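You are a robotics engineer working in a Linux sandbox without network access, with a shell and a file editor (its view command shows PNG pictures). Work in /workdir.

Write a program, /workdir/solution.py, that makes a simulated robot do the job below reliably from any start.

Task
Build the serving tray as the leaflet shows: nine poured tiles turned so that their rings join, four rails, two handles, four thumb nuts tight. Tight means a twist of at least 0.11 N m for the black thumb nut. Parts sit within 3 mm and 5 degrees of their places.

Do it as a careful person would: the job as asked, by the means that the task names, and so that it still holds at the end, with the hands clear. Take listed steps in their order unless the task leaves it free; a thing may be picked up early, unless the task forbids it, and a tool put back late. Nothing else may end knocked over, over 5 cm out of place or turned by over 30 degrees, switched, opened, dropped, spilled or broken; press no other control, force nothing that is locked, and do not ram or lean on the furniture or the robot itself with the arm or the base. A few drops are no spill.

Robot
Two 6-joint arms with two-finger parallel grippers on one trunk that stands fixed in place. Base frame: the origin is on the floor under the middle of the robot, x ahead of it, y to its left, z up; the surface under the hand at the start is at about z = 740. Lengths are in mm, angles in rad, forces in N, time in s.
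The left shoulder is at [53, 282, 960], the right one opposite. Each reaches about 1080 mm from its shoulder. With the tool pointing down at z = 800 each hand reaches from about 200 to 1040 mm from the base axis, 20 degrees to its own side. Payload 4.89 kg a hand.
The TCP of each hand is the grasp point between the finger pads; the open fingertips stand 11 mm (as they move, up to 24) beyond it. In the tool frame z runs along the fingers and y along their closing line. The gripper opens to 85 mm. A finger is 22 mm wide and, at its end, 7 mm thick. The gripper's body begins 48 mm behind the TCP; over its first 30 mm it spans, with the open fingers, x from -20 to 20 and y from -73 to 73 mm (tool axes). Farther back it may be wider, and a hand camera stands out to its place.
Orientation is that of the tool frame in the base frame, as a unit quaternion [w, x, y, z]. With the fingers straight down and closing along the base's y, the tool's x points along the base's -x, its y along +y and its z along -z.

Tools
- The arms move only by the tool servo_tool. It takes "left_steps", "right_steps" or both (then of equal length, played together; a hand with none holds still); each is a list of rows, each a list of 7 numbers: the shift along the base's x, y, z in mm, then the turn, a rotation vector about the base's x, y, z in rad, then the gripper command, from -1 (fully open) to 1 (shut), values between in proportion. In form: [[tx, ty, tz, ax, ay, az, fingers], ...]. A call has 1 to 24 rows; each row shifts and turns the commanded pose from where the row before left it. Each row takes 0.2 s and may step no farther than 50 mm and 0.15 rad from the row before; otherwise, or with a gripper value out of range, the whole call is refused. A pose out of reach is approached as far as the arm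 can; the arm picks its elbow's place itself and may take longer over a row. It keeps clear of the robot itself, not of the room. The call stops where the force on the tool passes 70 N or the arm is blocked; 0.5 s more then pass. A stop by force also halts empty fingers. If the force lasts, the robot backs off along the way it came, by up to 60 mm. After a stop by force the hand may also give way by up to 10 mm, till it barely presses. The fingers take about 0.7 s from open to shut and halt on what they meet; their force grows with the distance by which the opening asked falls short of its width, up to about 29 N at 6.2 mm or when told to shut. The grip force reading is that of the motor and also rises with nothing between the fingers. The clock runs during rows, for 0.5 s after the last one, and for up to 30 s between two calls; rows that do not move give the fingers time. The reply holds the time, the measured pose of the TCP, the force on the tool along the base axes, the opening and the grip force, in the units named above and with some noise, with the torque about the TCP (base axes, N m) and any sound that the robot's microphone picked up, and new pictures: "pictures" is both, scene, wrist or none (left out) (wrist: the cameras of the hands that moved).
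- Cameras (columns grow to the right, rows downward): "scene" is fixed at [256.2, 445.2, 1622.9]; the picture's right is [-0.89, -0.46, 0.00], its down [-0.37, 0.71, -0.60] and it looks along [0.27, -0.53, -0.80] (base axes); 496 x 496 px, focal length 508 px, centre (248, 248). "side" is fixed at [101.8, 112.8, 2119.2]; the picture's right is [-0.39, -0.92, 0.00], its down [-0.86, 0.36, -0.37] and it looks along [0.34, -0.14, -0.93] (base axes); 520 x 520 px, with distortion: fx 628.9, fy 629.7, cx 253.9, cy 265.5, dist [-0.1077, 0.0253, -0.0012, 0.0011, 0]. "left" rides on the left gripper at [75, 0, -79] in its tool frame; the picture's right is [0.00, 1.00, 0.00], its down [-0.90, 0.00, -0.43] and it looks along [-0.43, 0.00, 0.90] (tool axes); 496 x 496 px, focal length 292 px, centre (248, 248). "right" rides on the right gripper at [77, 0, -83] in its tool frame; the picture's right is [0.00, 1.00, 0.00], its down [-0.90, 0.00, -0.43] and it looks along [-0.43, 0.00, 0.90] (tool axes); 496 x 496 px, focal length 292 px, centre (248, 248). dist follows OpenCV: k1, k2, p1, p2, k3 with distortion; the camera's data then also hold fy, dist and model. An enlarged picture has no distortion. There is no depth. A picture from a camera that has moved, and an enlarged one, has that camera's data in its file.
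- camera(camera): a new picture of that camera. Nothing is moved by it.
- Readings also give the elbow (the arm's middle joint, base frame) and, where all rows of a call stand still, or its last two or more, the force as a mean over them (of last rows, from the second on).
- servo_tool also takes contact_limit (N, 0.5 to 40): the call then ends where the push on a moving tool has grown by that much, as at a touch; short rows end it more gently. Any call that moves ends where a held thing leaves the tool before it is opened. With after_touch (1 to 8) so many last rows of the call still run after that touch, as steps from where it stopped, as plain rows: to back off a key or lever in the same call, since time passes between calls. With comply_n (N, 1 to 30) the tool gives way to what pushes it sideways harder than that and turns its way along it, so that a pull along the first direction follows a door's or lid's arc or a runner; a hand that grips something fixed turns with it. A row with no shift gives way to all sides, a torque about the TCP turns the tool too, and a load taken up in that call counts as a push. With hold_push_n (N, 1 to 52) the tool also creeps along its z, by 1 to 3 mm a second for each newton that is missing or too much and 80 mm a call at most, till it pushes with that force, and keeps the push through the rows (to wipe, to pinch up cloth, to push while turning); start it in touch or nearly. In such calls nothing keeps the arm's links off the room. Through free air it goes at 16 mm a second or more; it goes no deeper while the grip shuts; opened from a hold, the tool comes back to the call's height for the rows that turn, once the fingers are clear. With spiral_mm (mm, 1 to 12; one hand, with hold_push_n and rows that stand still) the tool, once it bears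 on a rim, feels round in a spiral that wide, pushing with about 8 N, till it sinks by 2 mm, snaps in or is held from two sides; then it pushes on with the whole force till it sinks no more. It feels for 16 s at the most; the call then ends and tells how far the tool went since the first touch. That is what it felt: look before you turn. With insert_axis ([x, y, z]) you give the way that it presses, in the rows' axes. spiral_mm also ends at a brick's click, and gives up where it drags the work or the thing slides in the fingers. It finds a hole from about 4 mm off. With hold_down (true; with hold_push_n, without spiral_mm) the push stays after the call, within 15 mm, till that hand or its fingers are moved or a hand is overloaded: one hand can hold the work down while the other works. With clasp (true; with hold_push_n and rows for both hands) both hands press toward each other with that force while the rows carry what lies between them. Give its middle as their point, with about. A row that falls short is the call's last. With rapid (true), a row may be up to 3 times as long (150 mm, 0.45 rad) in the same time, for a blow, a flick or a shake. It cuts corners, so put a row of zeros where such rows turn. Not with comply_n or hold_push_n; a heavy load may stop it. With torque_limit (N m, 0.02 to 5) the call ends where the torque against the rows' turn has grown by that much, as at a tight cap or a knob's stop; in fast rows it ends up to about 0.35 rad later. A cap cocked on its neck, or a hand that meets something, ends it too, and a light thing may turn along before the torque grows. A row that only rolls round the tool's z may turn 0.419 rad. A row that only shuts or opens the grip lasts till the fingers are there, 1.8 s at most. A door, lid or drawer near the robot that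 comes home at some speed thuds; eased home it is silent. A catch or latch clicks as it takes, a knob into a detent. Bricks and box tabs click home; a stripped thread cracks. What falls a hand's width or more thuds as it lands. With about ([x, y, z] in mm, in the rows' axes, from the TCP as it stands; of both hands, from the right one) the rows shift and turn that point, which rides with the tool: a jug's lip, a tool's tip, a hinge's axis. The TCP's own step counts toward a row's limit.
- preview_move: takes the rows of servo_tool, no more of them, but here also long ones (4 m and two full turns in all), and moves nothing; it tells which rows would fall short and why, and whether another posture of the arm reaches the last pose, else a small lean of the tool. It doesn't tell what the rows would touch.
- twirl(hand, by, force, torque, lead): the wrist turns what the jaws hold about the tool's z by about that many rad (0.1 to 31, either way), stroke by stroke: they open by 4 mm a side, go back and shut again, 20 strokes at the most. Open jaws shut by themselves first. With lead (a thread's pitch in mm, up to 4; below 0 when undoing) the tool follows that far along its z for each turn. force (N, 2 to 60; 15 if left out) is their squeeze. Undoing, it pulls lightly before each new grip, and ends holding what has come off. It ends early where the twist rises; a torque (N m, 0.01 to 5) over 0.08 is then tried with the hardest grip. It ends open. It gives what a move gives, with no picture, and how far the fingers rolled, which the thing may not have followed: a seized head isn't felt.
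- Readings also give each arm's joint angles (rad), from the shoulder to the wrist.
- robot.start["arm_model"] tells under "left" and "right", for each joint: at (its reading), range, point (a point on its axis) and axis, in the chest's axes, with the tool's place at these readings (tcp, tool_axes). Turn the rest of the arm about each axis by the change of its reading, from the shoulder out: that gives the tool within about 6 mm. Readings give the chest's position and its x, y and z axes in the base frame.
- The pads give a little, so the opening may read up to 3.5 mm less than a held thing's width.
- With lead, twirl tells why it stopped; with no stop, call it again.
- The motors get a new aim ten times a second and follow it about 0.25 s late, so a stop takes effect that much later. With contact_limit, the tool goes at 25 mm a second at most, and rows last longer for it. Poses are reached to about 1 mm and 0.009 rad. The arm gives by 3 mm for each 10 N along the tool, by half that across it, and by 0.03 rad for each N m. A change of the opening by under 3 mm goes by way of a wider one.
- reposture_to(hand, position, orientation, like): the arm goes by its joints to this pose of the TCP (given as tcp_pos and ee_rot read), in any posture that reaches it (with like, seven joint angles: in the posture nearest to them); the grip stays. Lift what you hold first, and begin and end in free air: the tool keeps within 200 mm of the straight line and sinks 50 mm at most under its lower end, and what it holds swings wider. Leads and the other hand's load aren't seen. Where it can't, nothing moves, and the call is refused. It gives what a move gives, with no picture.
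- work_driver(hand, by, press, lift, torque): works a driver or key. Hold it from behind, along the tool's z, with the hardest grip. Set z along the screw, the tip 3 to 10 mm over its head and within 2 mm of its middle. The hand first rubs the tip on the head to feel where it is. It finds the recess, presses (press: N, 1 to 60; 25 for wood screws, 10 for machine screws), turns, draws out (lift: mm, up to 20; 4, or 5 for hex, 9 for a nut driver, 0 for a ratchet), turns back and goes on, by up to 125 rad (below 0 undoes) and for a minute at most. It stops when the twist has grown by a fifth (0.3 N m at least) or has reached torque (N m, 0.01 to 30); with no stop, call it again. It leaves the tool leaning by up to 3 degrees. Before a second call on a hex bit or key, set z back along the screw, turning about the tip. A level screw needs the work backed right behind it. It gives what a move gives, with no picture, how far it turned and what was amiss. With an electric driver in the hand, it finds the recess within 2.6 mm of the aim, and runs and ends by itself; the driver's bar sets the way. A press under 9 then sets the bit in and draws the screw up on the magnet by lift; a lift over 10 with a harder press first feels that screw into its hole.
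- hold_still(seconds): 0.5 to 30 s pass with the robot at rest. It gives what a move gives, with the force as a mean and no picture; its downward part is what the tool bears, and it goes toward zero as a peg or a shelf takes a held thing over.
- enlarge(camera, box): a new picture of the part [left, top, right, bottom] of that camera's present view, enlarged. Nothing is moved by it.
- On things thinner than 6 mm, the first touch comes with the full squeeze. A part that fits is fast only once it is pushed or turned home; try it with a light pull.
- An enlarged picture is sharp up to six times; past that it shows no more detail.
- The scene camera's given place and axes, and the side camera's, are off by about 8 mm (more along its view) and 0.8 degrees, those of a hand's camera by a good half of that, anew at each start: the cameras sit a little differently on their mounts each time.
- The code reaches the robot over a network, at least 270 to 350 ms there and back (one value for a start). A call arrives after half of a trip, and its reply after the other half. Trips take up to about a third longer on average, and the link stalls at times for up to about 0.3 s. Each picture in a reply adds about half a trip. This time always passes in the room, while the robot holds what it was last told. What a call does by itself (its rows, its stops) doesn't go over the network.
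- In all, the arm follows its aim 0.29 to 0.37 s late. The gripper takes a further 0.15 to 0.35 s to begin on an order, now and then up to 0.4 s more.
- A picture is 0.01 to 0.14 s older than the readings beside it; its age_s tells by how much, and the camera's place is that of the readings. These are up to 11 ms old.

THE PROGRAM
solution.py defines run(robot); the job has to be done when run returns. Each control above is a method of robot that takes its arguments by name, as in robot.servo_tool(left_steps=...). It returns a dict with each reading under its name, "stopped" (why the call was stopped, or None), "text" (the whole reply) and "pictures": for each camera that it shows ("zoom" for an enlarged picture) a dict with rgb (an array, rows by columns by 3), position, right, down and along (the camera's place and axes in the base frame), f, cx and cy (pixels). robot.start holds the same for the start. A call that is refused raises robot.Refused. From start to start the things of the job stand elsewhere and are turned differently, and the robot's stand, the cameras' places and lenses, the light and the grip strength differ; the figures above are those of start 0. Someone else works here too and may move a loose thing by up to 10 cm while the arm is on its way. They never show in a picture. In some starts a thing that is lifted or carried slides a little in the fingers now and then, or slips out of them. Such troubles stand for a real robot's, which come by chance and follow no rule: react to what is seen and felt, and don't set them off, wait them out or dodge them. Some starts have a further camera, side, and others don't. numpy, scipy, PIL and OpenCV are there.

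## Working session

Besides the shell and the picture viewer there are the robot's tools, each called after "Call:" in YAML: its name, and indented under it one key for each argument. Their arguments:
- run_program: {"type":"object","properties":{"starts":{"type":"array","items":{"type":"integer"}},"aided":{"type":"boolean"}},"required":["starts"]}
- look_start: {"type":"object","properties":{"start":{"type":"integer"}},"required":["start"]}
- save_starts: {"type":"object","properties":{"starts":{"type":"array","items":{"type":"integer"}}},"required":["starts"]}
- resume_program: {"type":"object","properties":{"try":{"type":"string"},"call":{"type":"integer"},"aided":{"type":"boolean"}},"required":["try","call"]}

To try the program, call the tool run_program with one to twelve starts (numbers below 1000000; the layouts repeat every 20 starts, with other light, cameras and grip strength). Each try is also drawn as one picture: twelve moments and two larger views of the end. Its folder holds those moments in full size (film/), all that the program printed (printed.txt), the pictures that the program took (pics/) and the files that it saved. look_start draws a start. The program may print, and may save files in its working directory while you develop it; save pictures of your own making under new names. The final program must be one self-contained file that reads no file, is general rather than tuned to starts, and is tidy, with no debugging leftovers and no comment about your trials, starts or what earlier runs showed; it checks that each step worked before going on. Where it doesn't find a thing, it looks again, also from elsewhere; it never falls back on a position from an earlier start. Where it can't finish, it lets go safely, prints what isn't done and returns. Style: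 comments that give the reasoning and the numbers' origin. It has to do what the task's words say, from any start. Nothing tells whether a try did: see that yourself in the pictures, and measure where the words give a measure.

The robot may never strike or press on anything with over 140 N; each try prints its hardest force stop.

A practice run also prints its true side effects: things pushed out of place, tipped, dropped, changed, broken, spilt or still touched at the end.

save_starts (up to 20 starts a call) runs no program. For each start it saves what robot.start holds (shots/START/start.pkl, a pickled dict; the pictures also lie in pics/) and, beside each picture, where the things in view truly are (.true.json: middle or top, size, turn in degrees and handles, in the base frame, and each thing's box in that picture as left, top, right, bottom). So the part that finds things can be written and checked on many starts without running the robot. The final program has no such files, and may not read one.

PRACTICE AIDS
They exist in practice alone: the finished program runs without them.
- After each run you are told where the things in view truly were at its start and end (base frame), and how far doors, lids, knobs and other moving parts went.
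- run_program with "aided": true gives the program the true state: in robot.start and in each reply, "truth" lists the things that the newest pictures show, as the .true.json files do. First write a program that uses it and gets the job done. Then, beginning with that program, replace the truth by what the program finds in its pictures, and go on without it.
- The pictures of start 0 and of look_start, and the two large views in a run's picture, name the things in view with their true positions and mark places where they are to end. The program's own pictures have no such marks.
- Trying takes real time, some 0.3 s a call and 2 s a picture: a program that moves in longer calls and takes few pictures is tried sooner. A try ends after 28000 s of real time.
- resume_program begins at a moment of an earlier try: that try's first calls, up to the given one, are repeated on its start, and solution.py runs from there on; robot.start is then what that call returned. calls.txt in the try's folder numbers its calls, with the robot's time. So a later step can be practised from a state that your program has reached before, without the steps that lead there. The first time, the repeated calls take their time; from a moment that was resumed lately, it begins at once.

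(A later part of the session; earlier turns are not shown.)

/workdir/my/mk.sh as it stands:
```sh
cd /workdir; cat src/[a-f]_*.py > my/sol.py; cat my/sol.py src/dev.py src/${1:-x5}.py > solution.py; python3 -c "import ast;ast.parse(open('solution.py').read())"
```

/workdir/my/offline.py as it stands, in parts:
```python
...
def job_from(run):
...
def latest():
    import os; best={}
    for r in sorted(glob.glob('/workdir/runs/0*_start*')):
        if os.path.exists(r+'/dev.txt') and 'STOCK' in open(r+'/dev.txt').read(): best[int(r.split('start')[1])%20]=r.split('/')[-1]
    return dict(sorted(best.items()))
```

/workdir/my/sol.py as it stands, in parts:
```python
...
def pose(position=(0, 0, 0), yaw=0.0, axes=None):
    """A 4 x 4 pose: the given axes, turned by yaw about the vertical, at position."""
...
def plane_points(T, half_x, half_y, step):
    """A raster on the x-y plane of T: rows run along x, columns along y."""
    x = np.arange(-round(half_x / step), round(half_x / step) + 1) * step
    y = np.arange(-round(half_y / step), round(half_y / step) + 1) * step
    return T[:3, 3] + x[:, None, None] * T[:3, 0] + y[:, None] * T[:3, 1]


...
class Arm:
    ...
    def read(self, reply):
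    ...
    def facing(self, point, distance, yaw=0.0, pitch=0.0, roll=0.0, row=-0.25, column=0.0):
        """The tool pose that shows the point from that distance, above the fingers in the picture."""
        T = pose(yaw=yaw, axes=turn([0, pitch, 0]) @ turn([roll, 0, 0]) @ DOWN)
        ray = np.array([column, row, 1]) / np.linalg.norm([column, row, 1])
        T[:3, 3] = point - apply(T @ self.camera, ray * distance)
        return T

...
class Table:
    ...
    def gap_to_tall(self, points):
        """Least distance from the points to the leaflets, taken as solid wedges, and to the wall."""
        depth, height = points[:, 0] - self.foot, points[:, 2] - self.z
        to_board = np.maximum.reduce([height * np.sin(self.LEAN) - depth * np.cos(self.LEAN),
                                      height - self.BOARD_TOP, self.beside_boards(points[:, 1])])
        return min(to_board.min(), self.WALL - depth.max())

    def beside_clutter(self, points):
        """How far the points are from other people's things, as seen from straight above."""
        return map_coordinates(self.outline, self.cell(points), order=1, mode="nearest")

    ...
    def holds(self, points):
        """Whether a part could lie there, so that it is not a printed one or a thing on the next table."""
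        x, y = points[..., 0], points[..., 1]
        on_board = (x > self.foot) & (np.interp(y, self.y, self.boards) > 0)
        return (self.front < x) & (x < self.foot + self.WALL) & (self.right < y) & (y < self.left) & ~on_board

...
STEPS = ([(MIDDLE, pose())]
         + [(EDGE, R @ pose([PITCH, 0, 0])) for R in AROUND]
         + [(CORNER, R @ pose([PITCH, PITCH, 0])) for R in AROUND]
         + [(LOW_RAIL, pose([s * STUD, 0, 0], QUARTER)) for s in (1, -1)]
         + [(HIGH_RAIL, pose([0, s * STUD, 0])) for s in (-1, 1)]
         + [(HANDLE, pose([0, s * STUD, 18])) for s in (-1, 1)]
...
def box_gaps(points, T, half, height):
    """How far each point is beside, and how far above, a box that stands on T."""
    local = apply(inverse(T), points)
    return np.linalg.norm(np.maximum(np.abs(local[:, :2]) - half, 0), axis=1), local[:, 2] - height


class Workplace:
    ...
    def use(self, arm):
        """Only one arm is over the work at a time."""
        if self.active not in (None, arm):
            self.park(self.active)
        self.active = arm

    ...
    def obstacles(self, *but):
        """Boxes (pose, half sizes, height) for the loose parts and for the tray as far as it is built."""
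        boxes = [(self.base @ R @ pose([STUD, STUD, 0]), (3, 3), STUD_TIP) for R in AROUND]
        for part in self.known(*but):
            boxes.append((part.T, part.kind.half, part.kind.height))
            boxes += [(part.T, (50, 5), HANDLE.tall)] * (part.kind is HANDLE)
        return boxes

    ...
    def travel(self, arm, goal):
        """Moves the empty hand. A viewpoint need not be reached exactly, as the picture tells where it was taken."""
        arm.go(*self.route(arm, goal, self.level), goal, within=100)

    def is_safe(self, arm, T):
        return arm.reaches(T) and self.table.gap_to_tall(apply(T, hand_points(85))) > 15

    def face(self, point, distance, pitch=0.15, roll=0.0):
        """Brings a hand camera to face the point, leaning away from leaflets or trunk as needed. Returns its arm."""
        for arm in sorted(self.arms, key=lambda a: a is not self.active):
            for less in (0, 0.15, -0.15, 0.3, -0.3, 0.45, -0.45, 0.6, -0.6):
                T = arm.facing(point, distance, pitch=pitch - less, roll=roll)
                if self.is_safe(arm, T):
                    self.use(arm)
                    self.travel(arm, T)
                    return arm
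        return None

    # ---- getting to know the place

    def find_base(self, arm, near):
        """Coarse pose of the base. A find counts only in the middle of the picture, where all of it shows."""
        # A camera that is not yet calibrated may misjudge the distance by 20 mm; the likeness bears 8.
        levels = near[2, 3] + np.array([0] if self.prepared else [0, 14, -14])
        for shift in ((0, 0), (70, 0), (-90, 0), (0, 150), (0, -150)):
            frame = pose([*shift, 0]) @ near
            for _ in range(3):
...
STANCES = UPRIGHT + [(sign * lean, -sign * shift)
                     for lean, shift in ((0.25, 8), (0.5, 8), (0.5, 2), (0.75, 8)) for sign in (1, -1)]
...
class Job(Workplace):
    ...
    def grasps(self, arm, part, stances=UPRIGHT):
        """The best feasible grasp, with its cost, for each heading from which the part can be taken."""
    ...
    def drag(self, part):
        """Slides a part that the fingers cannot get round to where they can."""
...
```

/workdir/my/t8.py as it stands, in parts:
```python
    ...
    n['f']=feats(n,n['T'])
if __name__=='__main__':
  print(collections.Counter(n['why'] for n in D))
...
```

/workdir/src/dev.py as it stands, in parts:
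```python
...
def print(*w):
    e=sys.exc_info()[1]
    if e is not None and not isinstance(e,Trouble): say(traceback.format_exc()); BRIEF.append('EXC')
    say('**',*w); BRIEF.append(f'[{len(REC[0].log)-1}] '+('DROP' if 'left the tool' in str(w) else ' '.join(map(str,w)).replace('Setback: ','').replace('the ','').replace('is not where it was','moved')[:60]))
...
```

```bash
cd /workdir/my; nproc; cat > t11.py <<'E'
from offline import *
from multiprocessing import Pool
def one(item):
    k,run=item; j=job_from(run); j.prepared=True; j.active=j.arms[1]; rng=np.random.default_rng(k); out=[]; n=0
    for p in list(j.loose):
        old=p.T
        for t in range(8):
            a=rng.uniform(0,6.283); p.T=pose(rng.uniform(50,100)*np.array([np.cos(a),np.sin(a),0]))@old@pose(yaw=rng.uniform(-.3,.3))
            pts=plane_points(p.T,*p.kind.half,5).reshape(-1,3)
            t_=j.table
            if min(box_gaps(pts,*b)[0].min() for b in j.obstacles(p))<8 or t_.beside_clutter(pts).min()<8 or pts[:,0].min()<t_.front+5 or pts[:,1].max()>t_.left-5 or t_.gap_to_tall(pts)<5: continue
            n+=1
            why=''
            if not t_.holds(p.T[:3,3]): why+=' holds'
            nv=sum(any(j.is_safe(a,a.facing(p.T[:3,3],270 if p.kind.long else 200,pitch=pi-l,roll=ro)) for a in j.arms for l in (0,.15,-.15,.3,-.3,.45,-.45,.6,-.6)) for pi,ro in ((.15,-.3),(.15,.3),(-.25,0)))
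            if nv<2: why+=f' views{nv}'
            keep=j.loose; order=[s[0] for s in STEPS]
            j.loose=[q for q in keep if order.index(q.kind)>=order.index(p.kind)]
            if not any(True for a in j.arms for g in j.grasps(a,p)) and not any(True for a in j.arms for g in j.grasps(a,p,STANCES)):
                j.loose=[p]
                why+=' hemmed' if any(True for a in j.arms for g in j.grasps(a,p,STANCES)) else ' NOGRASP'
            j.loose=keep
            if why and why!=' hemmed': out.append(f'{k} {p.kind.name} {old[:2,3].round()} -> {p.T[:2,3].round()} foot {t_.foot} tall {t_.gap_to_tall(pts):.0f} clutter {t_.beside_clutter(pts).min():.0f}'+why)
        p.T=old
    return n,out
if __name__=='__main__':
    L={k:r for k,r in latest().items()}
    with Pool(4) as P: R=P.map(one,list(L.items()))
    print(sum(r[0] for r in R),sum(len(r[1]) for r in R))
    for r in R: print('\n'.join(r[1]),end='\n' if r[1] else '')
E
OMP_NUM_THREADS=1 OPENBLAS_NUM_THREADS=1 timeout 560 python3 t11.py
```

```text
2
998 25
1 thumb nut [865. 377.] -> [949. 356.] foot 798.0 tall 30 clutter 156 views1
1 edge tile [ 872. -312.] -> [ 910. -371.] foot 798.0 tall 20 clutter 117 views1
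1 corner tile [ 857. -182.] -> [ 927. -188.] foot 798.0 tall 26 clutter 197 views1 NOGRASP
4 edge tile [ 908. -316.] -> [ 965. -303.] foot 843.0 tall 17 clutter 178 views1 NOGRASP
5 thumb nut [ 930. -372.] -> [1004. -429.] foot 891.0 tall 34 clutter 131 views1
5 corner tile [ 926. -225.] -> [ 978. -170.] foot 891.0 tall 8 clutter 209 NOGRASP
6 corner tile [ 991. -223.] -> [1041. -192.] foot 903.0 tall 14 clutter 238 views1 NOGRASP
6 corner tile [ 991. -223.] -> [ 958. -184.] foot 903.0 tall 6 clutter 185 NOGRASP
7 thumb nut [843. 286.] -> [917. 303.] foot 801.0 tall 46 clutter 162 views1
7 edge tile [ 872. -233.] -> [ 928. -237.] foot 801.0 tall 22 clutter 197 views1 NOGRASP
9 thumb nut [892. 327.] -> [936. 280.] foot 801.0 tall 25 clutter 185 views0
9 thumb nut [892. 327.] -> [906. 263.] foot 801.0 tall 8 clutter 203 views0 NOGRASP
9 thumb nut [ 851. -397.] -> [ 870. -455.] foot 801.0 tall 8 clutter 100 views1 NOGRASP
10 thumb nut [907. 440.] -> [957. 365.] foot 900.0 tall 11 clutter 200 views1
12 thumb nut [948. 381.] -> [980. 342.] foot 846.0 tall 51 clutter 178 views1
12 thumb nut [ 882. -203.] -> [ 967. -206.] foot 846.0 tall 42 clutter 192 views1
13 thumb nut [868. 332.] -> [894. 285.] foot 804.0 tall 45 clutter 181 views1
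13 thumb nut [868. 332.] -> [895. 262.] foot 804.0 tall 22 clutter 204 views1
13 thumb nut [868. 332.] -> [857. 246.] foot 804.0 tall 6 clutter 220 views1 NOGRASP
13 thumb nut [868. 332.] -> [831. 248.] foot 804.0 tall 9 clutter 219 NOGRASP
16 edge tile [ 851. -218.] -> [ 922. -204.] foot 801.0 tall 20 clutter 210 views1 NOGRASP
18 thumb nut [ 853. -374.] -> [ 932. -426.] foot 792.0 tall 34 clutter 157 views1
18 thumb nut [838. 338.] -> [928. 303.] foot 792.0 tall 7 clutter 161 views0 NOGRASP
18 edge tile [ 870. -261.] -> [ 913. -176.] foot 792.0 tall 15 clutter 231 views1
19 thumb nut [884. 454.] -> [916. 384.] foot 843.0 tall 10 clutter 179 views1
```

```bash
cd /workdir; python3 - <<'E'
import sys; sys.path.insert(0,'/workdir/my'); from ed import *
cut('''        """Brings a hand camera to face the point''','''    # ---- getting to know''','''        """Brings a hand camera to face the point, leaning or backing away as needed. Returns its arm or None."""
        arms = sorted(self.arms, key=lambda a: a is not self.active)
        leans = (0, -0.15, 0.15, -0.3, 0.3, -0.45, 0.45, -0.6, 0.6)
        for back, arm, lean in itertools.product((0, 70, 140), arms, leans):
            T = arm.facing(point, distance + back, pitch=pitch + lean, roll=roll)
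            if self.is_safe(arm, T):
                self.use(arm)
                self.travel(arm, T)
                return arm
        return None

''')
E
sh my/mk.sh x5; cd my; python3 - <<'E'
s=open('t11.py').read()
s=s.replace("270 if p.kind.long else 200,","bk+(270 if p.kind.long else 200),").replace("for a in j.arms for l in","for bk in (0,70,140) for a in j.arms for l in")
s=s.replace("            j.loose=keep\n","""            if 'NOGRASP' in why:
                j.slide=lambda *a: None
                try: j.drag(p)
                except Lost: why+=' drag'
                except Trouble: why+=' STUCK'
            j.loose=keep
""").replace("Pool(4)","Pool(2)")
open('t11.py','w').write(s)
E
OMP_NUM_THREADS=1 OPENBLAS_NUM_THREADS=1 timeout 560 python3 t11.py
```

```text
998 12
1 corner tile [ 857. -182.] -> [ 927. -188.] foot 798.0 tall 26 clutter 197 NOGRASP drag
4 edge tile [ 908. -316.] -> [ 965. -303.] foot 843.0 tall 17 clutter 178 NOGRASP drag
5 corner tile [ 926. -225.] -> [ 978. -170.] foot 891.0 tall 8 clutter 209 NOGRASP drag
6 corner tile [ 991. -223.] -> [1041. -192.] foot 903.0 tall 14 clutter 238 NOGRASP drag
6 corner tile [ 991. -223.] -> [ 958. -184.] foot 903.0 tall 6 clutter 185 NOGRASP drag
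7 edge tile [ 872. -233.] -> [ 928. -237.] foot 801.0 tall 22 clutter 197 NOGRASP drag
9 thumb nut [892. 327.] -> [906. 263.] foot 801.0 tall 8 clutter 203 NOGRASP STUCK
9 thumb nut [ 851. -397.] -> [ 870. -455.] foot 801.0 tall 8 clutter 100 NOGRASP STUCK
13 thumb nut [868. 332.] -> [857. 246.] foot 804.0 tall 6 clutter 220 NOGRASP STUCK
13 thumb nut [868. 332.] -> [831. 248.] foot 804.0 tall 9 clutter 219 NOGRASP STUCK
16 edge tile [ 851. -218.] -> [ 922. -204.] foot 801.0 tall 20 clutter 210 NOGRASP drag
18 thumb nut [838. 338.] -> [928. 303.] foot 792.0 tall 7 clutter 161 NOGRASP STUCK
```

```bash
cd /workdir; sh my/mk.sh x5; awk 'length>120' my/sol.py; cp my/sol.py my/sol_040.py; python3 -m pyflakes my/sol.py 2>&1 | head; df -h /workdir | tail -1
```

```text
python3.13: No module named pyflakes
/dev/vda        252G  8.1G   74G  10% /
```

Call:
run_program:
  starts: [344,345,346,347,348,349,353,355,356,357,358,359]

```text
start 344: the program ran to its end; ended at 1675 s after 500 calls; force stops 0; side effects: none; picture: runs/040_start344/film.png
truly, at the start (base frame, mm): 
truly, at the end (base frame, mm): studded base middle [661.0, 1.0, 762.0], turned -86.0 degrees; gold tile middle [662.0, 1.0, 757.0], turned 94.0 degrees; teal tile middle [665.0, -52.0, 757.0], turned -176.0 degrees; teal tile middle [609.0, -3.0, 757.0], turned 94.0 degrees; teal tile middle [714.0, 5.0, 757.0], turned -86.0 degrees; teal tile middle [658.0, 54.0, 757.0], turned 4.0 degrees; blue tile middle [718.0, -48.0, 757.0], turned -86.0 degrees; blue tile middle [605.0, 50.0, 757.0], turned 94.0 degrees; blue tile middle [613.0, -56.0, 757.0], turned -176.0 degrees; blue tile middle [711.0, 57.0, 757.0], turned 4.0 degrees; walnut rail middle [753.0, 7.0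, 761.0], turned -86.0 degrees; walnut rail middle [570.0, -6.0, 761.0], turned -86.0 degrees; walnut rail middle [668.0, -90.0, 761.0], turned -176.0 degrees; walnut rail middle [655.0, 93.0, 761.0], turned -176.0 degrees; gold handle middle [654.0, 92.0, 788.0], turned 4.0 degrees; gold handle middle [668.0, -89.0, 788.0], turned -176.0 degrees
left to do: 0 | [267] on a close look lower rail is other sort. [500] The tray is built: every part was seen in its place, and all

start 345: the program ran to its end; ended at 1735 s after 548 calls; force stops 0; side effects: none; picture: runs/040_start345/film.png
truly, at the start (base frame, mm): 
truly, at the end (base frame, mm): studded base middle [709.0, 34.0, 762.0], turned -92.0 degrees; gold tile middle [709.0, 34.0, 757.0], turned -3.0 degrees; teal tile middle [762.0, 32.0, 757.0], turned -93.0 degrees; teal tile middle [656.0, 36.0, 757.0], turned 87.0 degrees; teal tile middle [712.0, 88.0, 757.0], turned -3.0 degrees; teal tile middle [707.0, -19.0, 757.0], turned 177.0 degrees; blue tile middle [654.0, -16.0, 757.0], turned 177.0 degrees; blue tile middle [659.0, 90.0, 757.0], turned 87.0 degrees; blue tile middle [764.0, 85.0, 757.0], turned -3.0 degrees; blue tile middle [760.0, -21.0, 757.0], turned -92.0 degrees; walnut rail middle [618.0, 38.0, 761.0], turned 87.0 degrees; walnut rail middle [800.0, 30.0, 761.0], turned -93.0 degrees; walnut rail middle [712.0, 125.0, 761.0], turned 177.0 degrees; walnut rail middle [705.0, -57.0, 761.0], turned 178.0 degrees; gold handle middle [714.0, 125.0, 788.0], turned 178.0 degrees; gold handle middle [706.0, -57.0, 788.0], turned -2.0 degrees
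left to do: 0 | [94] DROP [235] DROP [386] handle sits askew in fingers. [548] The tray is built: every part was seen in its place, and all

start 346: the program ran to its end; ended at 1718 s after 503 calls; force stops 0; side effects: none; picture: runs/040_start346/film.png
truly, at the start (base frame, mm): 
truly, at the end (base frame, mm): studded base middle [563.0, 43.0, 762.0], turned 86.0 degrees; gold tile middle [563.0, 43.0, 757.0], turned -93.0 degrees; teal tile middle [560.0, -10.0, 757.0], turned 176.0 degrees; teal tile middle [566.0, 96.0, 757.0], turned -4.0 degrees; teal tile middle [616.0, 40.0, 757.0], turned -94.0 degrees; teal tile middle [511.0, 46.0, 757.0], turned 86.0 degrees; blue tile middle [620.0, 92.0, 757.0], turned -4.0 degrees; blue tile middle [514.0, 99.0, 757.0], turned 86.0 degrees; blue tile middle [613.0, -13.0, 757.0], turned -94.0 degrees; blue tile middle [507.0, -7.0, 757.0], turned 176.0 degrees; walnut rail middle [472.0, 49.0, 761.0], turned 86.0 degrees; walnut rail middle [654.0, 37.0, 761.0], turned -94.0 degrees; walnut rail middle [568.0, 135.0, 761.0], turned 176.0 degrees; walnut rail middle [558.0, -48.0, 761.0], turned 176.0 degrees; gold handle middle [569.0, 134.0, 788.0], turned 177.0 degrees; gold handle middle [558.0, -48.0, 788.0], turned 176.0 degrees
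left to do: 0 | [503] The tray is built: every part was seen in its place, and all

start 347: the program ran to its end; ended at 1860 s after 586 calls; force stops 0; side effects: none; picture: runs/040_start347/film.png
truly, at the start (base frame, mm): 
truly, at the end (base frame, mm): studded base middle [584.0, 22.0, 762.0], turned -90.0 degrees; gold tile middle [585.0, 21.0, 757.0], turned 90.0 degrees; teal tile middle [584.0, -32.0, 757.0], turned 180.0 degrees; teal tile middle [585.0, 74.0, 757.0], turned 0.0 degrees; teal tile middle [638.0, 22.0, 757.0], turned -90.0 degrees; teal tile middle [532.0, 21.0, 757.0], turned 90.0 degrees; blue tile middle [637.0, 74.0, 757.0], turned 0.0 degrees; blue tile middle [532.0, 74.0, 757.0], turned 90.0 degrees; blue tile middle [531.0, -32.0, 757.0], turned -180.0 degrees; blue tile middle [637.0, -32.0, 757.0], turned -90.0 degrees; walnut rail middle [493.0, 22.0, 761.0], turned -90.0 degrees; walnut rail middle [675.0, 22.0, 761.0], turned -90.0 degrees; walnut rail middle [584.0, 113.0, 761.0], turned 180.0 degrees; walnut rail middle [583.0, -70.0, 761.0], turned 180.0 degrees; gold handle middle [584.0, 113.0, 788.0], turned 180.0 degrees; gold handle middle [585.0, -70.0, 788.0], turned -180.0 degrees
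left to do: 0 | [74] DROP [202] DROP [278] DROP [586] The tray is built: every part was seen in its place, and all

start 348: the program ran to its end; ended at 1681 s after 488 calls; force stops 0; side effects: none; picture: runs/040_start348/film.png
truly, at the start (base frame, mm): 
truly, at the end (base frame, mm): studded base middle [604.0, -66.0, 762.0], turned -92.0 degrees; gold tile middle [604.0, -67.0, 757.0], turned -2.0 degrees; teal tile middle [551.0, -64.0, 757.0], turned 88.0 degrees; teal tile middle [607.0, -14.0, 757.0], turned -2.0 degrees; teal tile middle [602.0, -120.0, 757.0], turned 178.0 degrees; teal tile middle [657.0, -69.0, 757.0], turned -92.0 degrees; blue tile middle [659.0, -16.0, 757.0], turned -2.0 degrees; blue tile middle [654.0, -122.0, 757.0], turned -93.0 degrees; blue tile middle [549.0, -117.0, 757.0], turned 178.0 degrees; blue tile middle [554.0, -11.0, 757.0], turned 88.0 degrees; walnut rail middle [695.0, -71.0, 761.0], turned -92.0 degrees; walnut rail middle [513.0, -63.0, 761.0], turned -93.0 degrees; walnut rail middle [608.0, 25.0, 761.0], turned 177.0 degrees; walnut rail middle [600.0, -158.0, 761.0], turned 177.0 degrees; gold handle middle [608.0, 24.0, 788.0], turned 177.0 degrees; gold handle middle [601.0, -158.0, 788.0], turned -2.0 degrees
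left to do: 0 | [180] DROP [294] upper rail moved. [488] The tray is built: every part was seen in its place, and all

start 349: the program ran to its end; ended at 1667 s after 508 calls; force stops 0; side effects: none; picture: runs/040_start349/film.png
truly, at the start (base frame, mm): 
truly, at the end (base frame, mm): studded base middle [611.0, 39.0, 762.0], turned -93.0 degrees; gold tile middle [611.0, 38.0, 757.0], turned -93.0 degrees; teal tile middle [664.0, 36.0, 757.0], turned -93.0 degrees; teal tile middle [613.0, 91.0, 757.0], turned -3.0 degrees; teal tile middle [608.0, -15.0, 757.0], turned 177.0 degrees; teal tile middle [558.0, 41.0, 757.0], turned 87.0 degrees; blue tile middle [661.0, -17.0, 757.0], turned -93.0 degrees; blue tile middle [555.0, -12.0, 757.0], turned 177.0 degrees; blue tile middle [666.0, 88.0, 757.0], turned -3.0 degrees; blue tile middle [560.0, 94.0, 757.0], turned 87.0 degrees; walnut rail middle [520.0, 43.0, 761.0], turned -93.0 degrees; walnut rail middle [702.0, 33.0, 761.0], turned 87.0 degrees; walnut rail middle [616.0, 130.0, 761.0], turned 177.0 degrees; walnut rail middle [607.0, -52.0, 761.0], turned 177.0 degrees; gold handle middle [616.0, 129.0, 788.0], turned 177.0 degrees; gold handle middle [606.0, -52.0, 788.0], turned -3.0 degrees
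left to do: 0 | [508] The tray is built: every part was seen in its place, and all

start 353: the program ran to its end; ended at 1680 s after 523 calls; force stops 0; side effects: none; picture: runs/040_start353/film.png
truly, at the start (base frame, mm): 
truly, at the end (base frame, mm): studded base middle [602.0, 33.0, 762.0], turned -92.0 degrees; gold tile middle [603.0, 33.0, 757.0], turned -2.0 degrees; teal tile middle [600.0, -20.0, 757.0], turned 178.0 degrees; teal tile middle [550.0, 35.0, 757.0], turned 88.0 degrees; teal tile middle [604.0, 86.0, 757.0], turned -2.0 degrees; teal tile middle [656.0, 32.0, 757.0], turned -92.0 degrees; blue tile middle [653.0, -22.0, 757.0], turned -92.0 degrees; blue tile middle [657.0, 84.0, 757.0], turned -2.0 degrees; blue tile middle [548.0, -18.0, 757.0], turned 178.0 degrees; blue tile middle [551.0, 88.0, 757.0], turned 88.0 degrees; walnut rail middle [694.0, 30.0, 761.0], turned -92.0 degrees; walnut rail middle [511.0, 37.0, 761.0], turned -92.0 degrees; walnut rail middle [606.0, 125.0, 761.0], turned 178.0 degrees; walnut rail middle [599.0, -58.0, 761.0], turned 178.0 degrees; gold handle middle [605.0, 125.0, 788.0], turned -2.0 degrees; gold handle middle [599.0, -57.0, 788.0], turned -2.0 degrees
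left to do: 0 | [318] DROP [523] The tray is built: every part was seen in its place, and all

start 355: the program ran to its end; ended at 1736 s after 535 calls; force stops 0; side effects: none; picture: runs/040_start355/film.png
truly, at the start (base frame, mm): 
truly, at the end (base frame, mm): studded base middle [719.0, 90.0, 762.0], turned -96.0 degrees; gold tile middle [719.0, 89.0, 757.0], turned -96.0 degrees; teal tile middle [714.0, 37.0, 757.0], turned 174.0 degrees; teal tile middle [725.0, 142.0, 757.0], turned -6.0 degrees; teal tile middle [772.0, 84.0, 757.0], turned -96.0 degrees; teal tile middle [667.0, 95.0, 757.0], turned 84.0 degrees; blue tile middle [767.0, 32.0, 757.0], turned -96.0 degrees; blue tile middle [777.0, 137.0, 757.0], turned -6.0 degrees; blue tile middle [662.0, 42.0, 757.0], turned 174.0 degrees; blue tile middle [672.0, 147.0, 757.0], turned 84.0 degrees; walnut rail middle [628.0, 99.0, 761.0], turned -96.0 degrees; walnut rail middle [810.0, 81.0, 761.0], turned 84.0 degrees; walnut rail middle [729.0, 181.0, 761.0], turned 174.0 degrees; walnut rail middle [709.0, -1.0, 761.0], turned 174.0 degrees; gold handle middle [728.0, 180.0, 788.0], turned -6.0 degrees; gold handle middle [711.0, -1.0, 788.0], turned 174.0 degrees
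left to do: 0 | [279] lower rail moved. [535] The tray is built: every part was seen in its place, and all

start 356: the program ran to its end; ended at 1754 s after 535 calls; force stops 0; side effects: none; picture: runs/040_start356/film.png
truly, at the start (base frame, mm): 
truly, at the end (base frame, mm): studded base middle [552.0, 43.0, 762.0], turned -86.0 degrees; gold tile middle [552.0, 42.0, 757.0], turned 4.0 degrees; teal tile middle [548.0, 95.0, 757.0], turned 4.0 degrees; teal tile middle [605.0, 47.0, 757.0], turned -86.0 degrees; teal tile middle [499.0, 38.0, 757.0], turned 94.0 degrees; teal tile middle [556.0, -10.0, 757.0], turned -176.0 degrees; blue tile middle [601.0, 99.0, 757.0], turned 4.0 degrees; blue tile middle [495.0, 91.0, 757.0], turned 94.0 degrees; blue tile middle [503.0, -15.0, 757.0], turned -176.0 degrees; blue tile middle [609.0, -6.0, 757.0], turned -86.0 degrees; walnut rail middle [461.0, 36.0, 761.0], turned 94.0 degrees; walnut rail middle [643.0, 50.0, 761.0], turned -86.0 degrees; walnut rail middle [544.0, 134.0, 761.0], turned -176.0 degrees; walnut rail middle [559.0, -48.0, 761.0], turned -175.0 degrees; gold handle middle [545.0, 133.0, 788.0], turned 5.0 degrees; gold handle middle [559.0, -48.0, 788.0], turned 4.0 degrees
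left to do: 0 | [272] lower rail moved. [338] DROP [535] The tray is built: every part was seen in its place, and all

start 357: the program ran to its end; ended at 1620 s after 470 calls; force stops 0; side effects: none; picture: runs/040_start357/film.png
truly, at the start (base frame, mm): 
truly, at the end (base frame, mm): studded base middle [713.0, 33.0, 762.0], turned -89.0 degrees; gold tile middle [714.0, 33.0, 757.0], turned -89.0 degrees; teal tile middle [715.0, -20.0, 757.0], turned -179.0 degrees; teal tile middle [767.0, 34.0, 757.0], turned -89.0 degrees; teal tile middle [661.0, 32.0, 757.0], turned 91.0 degrees; teal tile middle [713.0, 86.0, 757.0], turned 1.0 degrees; blue tile middle [662.0, -21.0, 757.0], turned -179.0 degrees; blue tile middle [767.0, -19.0, 757.0], turned -89.0 degrees; blue tile middle [660.0, 85.0, 757.0], turned 91.0 degrees; blue tile middle [765.0, 87.0, 757.0], turned 1.0 degrees; walnut rail middle [622.0, 31.0, 761.0], turned 91.0 degrees; walnut rail middle [805.0, 34.0, 761.0], turned 91.0 degrees; walnut rail middle [712.0, 124.0, 761.0], turned -179.0 degrees; walnut rail middle [714.0, -59.0, 761.0], turned -179.0 degrees; gold handle middle [712.0, 125.0, 788.0], turned 1.0 degrees; gold handle middle [715.0, -58.0, 788.0], turned 1.0 degrees
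left to do: 0 | [470] The tray is built: every part was seen in its place, and all

start 358: the program ran to its end; ended at 1751 s after 516 calls; force stops 0; side effects: none; picture: runs/040_start358/film.png
truly, at the start (base frame, mm): 
truly, at the end (base frame, mm): studded base middle [619.0, 36.0, 762.0], turned -88.0 degrees; gold tile middle [619.0, 36.0, 757.0], turned -178.0 degrees; teal tile middle [672.0, 38.0, 757.0], turned -88.0 degrees; teal tile middle [617.0, 88.0, 757.0], turned 2.0 degrees; teal tile middle [566.0, 33.0, 757.0], turned 92.0 degrees; teal tile middle [621.0, -17.0, 757.0], turned -178.0 degrees; blue tile middle [674.0, -16.0, 757.0], turned -88.0 degrees; blue tile middle [568.0, -20.0, 757.0], turned -178.0 degrees; blue tile middle [564.0, 86.0, 757.0], turned 93.0 degrees; blue tile middle [670.0, 90.0, 757.0], turned 2.0 degrees; walnut rail middle [528.0, 32.0, 761.0], turned 92.0 degrees; walnut rail middle [710.0, 39.0, 761.0], turned 92.0 degrees; walnut rail middle [615.0, 127.0, 761.0], turned -178.0 degrees; walnut rail middle [622.0, -56.0, 761.0], turned -178.0 degrees; gold handle middle [615.0, 126.0, 788.0], turned -177.0 degrees; gold handle middle [622.0, -56.0, 788.0], turned 2.0 degrees
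left to do: 0 | [516] The tray is built: every part was seen in its place, and all

start 359: the program ran to its end; ended at 1636 s after 497 calls; force stops 0; side effects: none; picture: runs/040_start359/film.png
truly, at the start (base frame, mm): 
truly, at the end (base frame, mm): studded base middle [645.0, 138.0, 762.0], turned -88.0 degrees; gold tile middle [645.0, 137.0, 757.0], turned 92.0 degrees; teal tile middle [592.0, 135.0, 757.0], turned 92.0 degrees; teal tile middle [643.0, 190.0, 757.0], turned 2.0 degrees; teal tile middle [697.0, 139.0, 757.0], turned -88.0 degrees; teal tile middle [647.0, 84.0, 757.0], turned -178.0 degrees; blue tile middle [700.0, 86.0, 757.0], turned -88.0 degrees; blue tile middle [696.0, 192.0, 757.0], turned 2.0 degrees; blue tile middle [594.0, 83.0, 757.0], turned -178.0 degrees; blue tile middle [590.0, 188.0, 757.0], turned 92.0 degrees; walnut rail middle [736.0, 141.0, 761.0], turned 92.0 degrees; walnut rail middle [553.0, 134.0, 761.0], turned 92.0 degrees; walnut rail middle [642.0, 229.0, 761.0], turned -178.0 degrees; walnut rail middle [648.0, 46.0, 761.0], turned -178.0 degrees; gold handle middle [641.0, 229.0, 788.0], turned -178.0 degrees; gold handle middle [648.0, 47.0, 788.0], turned 2.0 degrees
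left to do: 0 | [497] The tray is built: every part was seen in its place, and all
```

```bash
cd /workdir && cp my/sol.py solution.py && python3 -c "import ast;ast.parse(open('solution.py').read())" && wc solution.py && cmp my/sol.py my/sol_040.py; grep -n "open(\|pickle\|imwrite\|truth" solution.py | head; sed -n 1,80p solution.py
```

```text
  1954  13700 104428 solution.py
936:    def is_open(self, points):
1256:        return self.table.holds(middle)[0] if rim_shows else shows and self.table.is_open(middle)[0]
"""Builds the serving tray in the leaflet's order: nine tiles, four rails, two handles, four thumb nuts.

The parts have 0.5 mm of play, far less than the cameras' stated poses are off. So each hand camera is first
calibrated on the ribs of the tray's base. Then the table is mapped from above. Each part is measured from close by
before it is taken and again in the fingers, lowered by touch, and checked in its place. A part that has been
moved, has slipped out or has fallen over is searched for, set right and fitted again.

Lengths are in mm and angles in rad. A pose is a 4 x 4 matrix, in the robot's base frame unless said otherwise.
"""
import functools
import itertools

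import cv2
import numpy as np
from scipy.ndimage import gaussian_filter1d, map_coordinates
from scipy.optimize import least_squares, minimize
from scipy.spatial.transform import Rotation

DOWN = np.diag([-1.0, 1.0, -1.0])
UP = np.array([0.0, 0.0, 1.0])
QUARTER = np.pi / 2
CIRCLE = np.array([[np.cos(a), np.sin(a), 0] for a in np.arange(32) * np.pi / 16])
inverse = np.linalg.inv


class Trouble(Exception):
    """A step did not work out."""


class Lost(Trouble):
    """A part is not where it was."""

    def __init__(self, part, text):
        super().__init__(text)
        self.part = part


# ---------------------------------------------------------------- poses

def turn(vector):
    return Rotation.from_rotvec(vector).as_matrix()


def rotvec(matrix):
    return Rotation.from_matrix(matrix).as_rotvec()


def pose(position=(0, 0, 0), yaw=0.0, axes=None):
    """A 4 x 4 pose: the given axes, turned by yaw about the vertical, at position."""
    T = np.eye(4)
    T[:2, :2] = [[np.cos(yaw), -np.sin(yaw)], [np.sin(yaw), np.cos(yaw)]]
    if axes is not None:
        T[:3, :3] = T[:3, :3] @ axes
    T[:3, 3] = position
    return T


def nudged(T, x):
    """T shifted by x[:3] and turned by x[3:6], both in its own axes."""
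    return T @ pose(x[:3], axes=turn(x[3:6]))


def raised(T, height):
    return pose(UP * height) @ T


def at_height(T, z):
    return raised(T, z - T[2, 3])


def apply(T, points):
    return np.asarray(points, float) @ T[:3, :3].T + T[:3, 3]


def yaw_of(T):
    """Heading, read off the y axis: that is the same for a part and for a tool pointing down."""
    return np.arctan2(-T[0, 1], T[1, 1])


def tilt_of(T):
```

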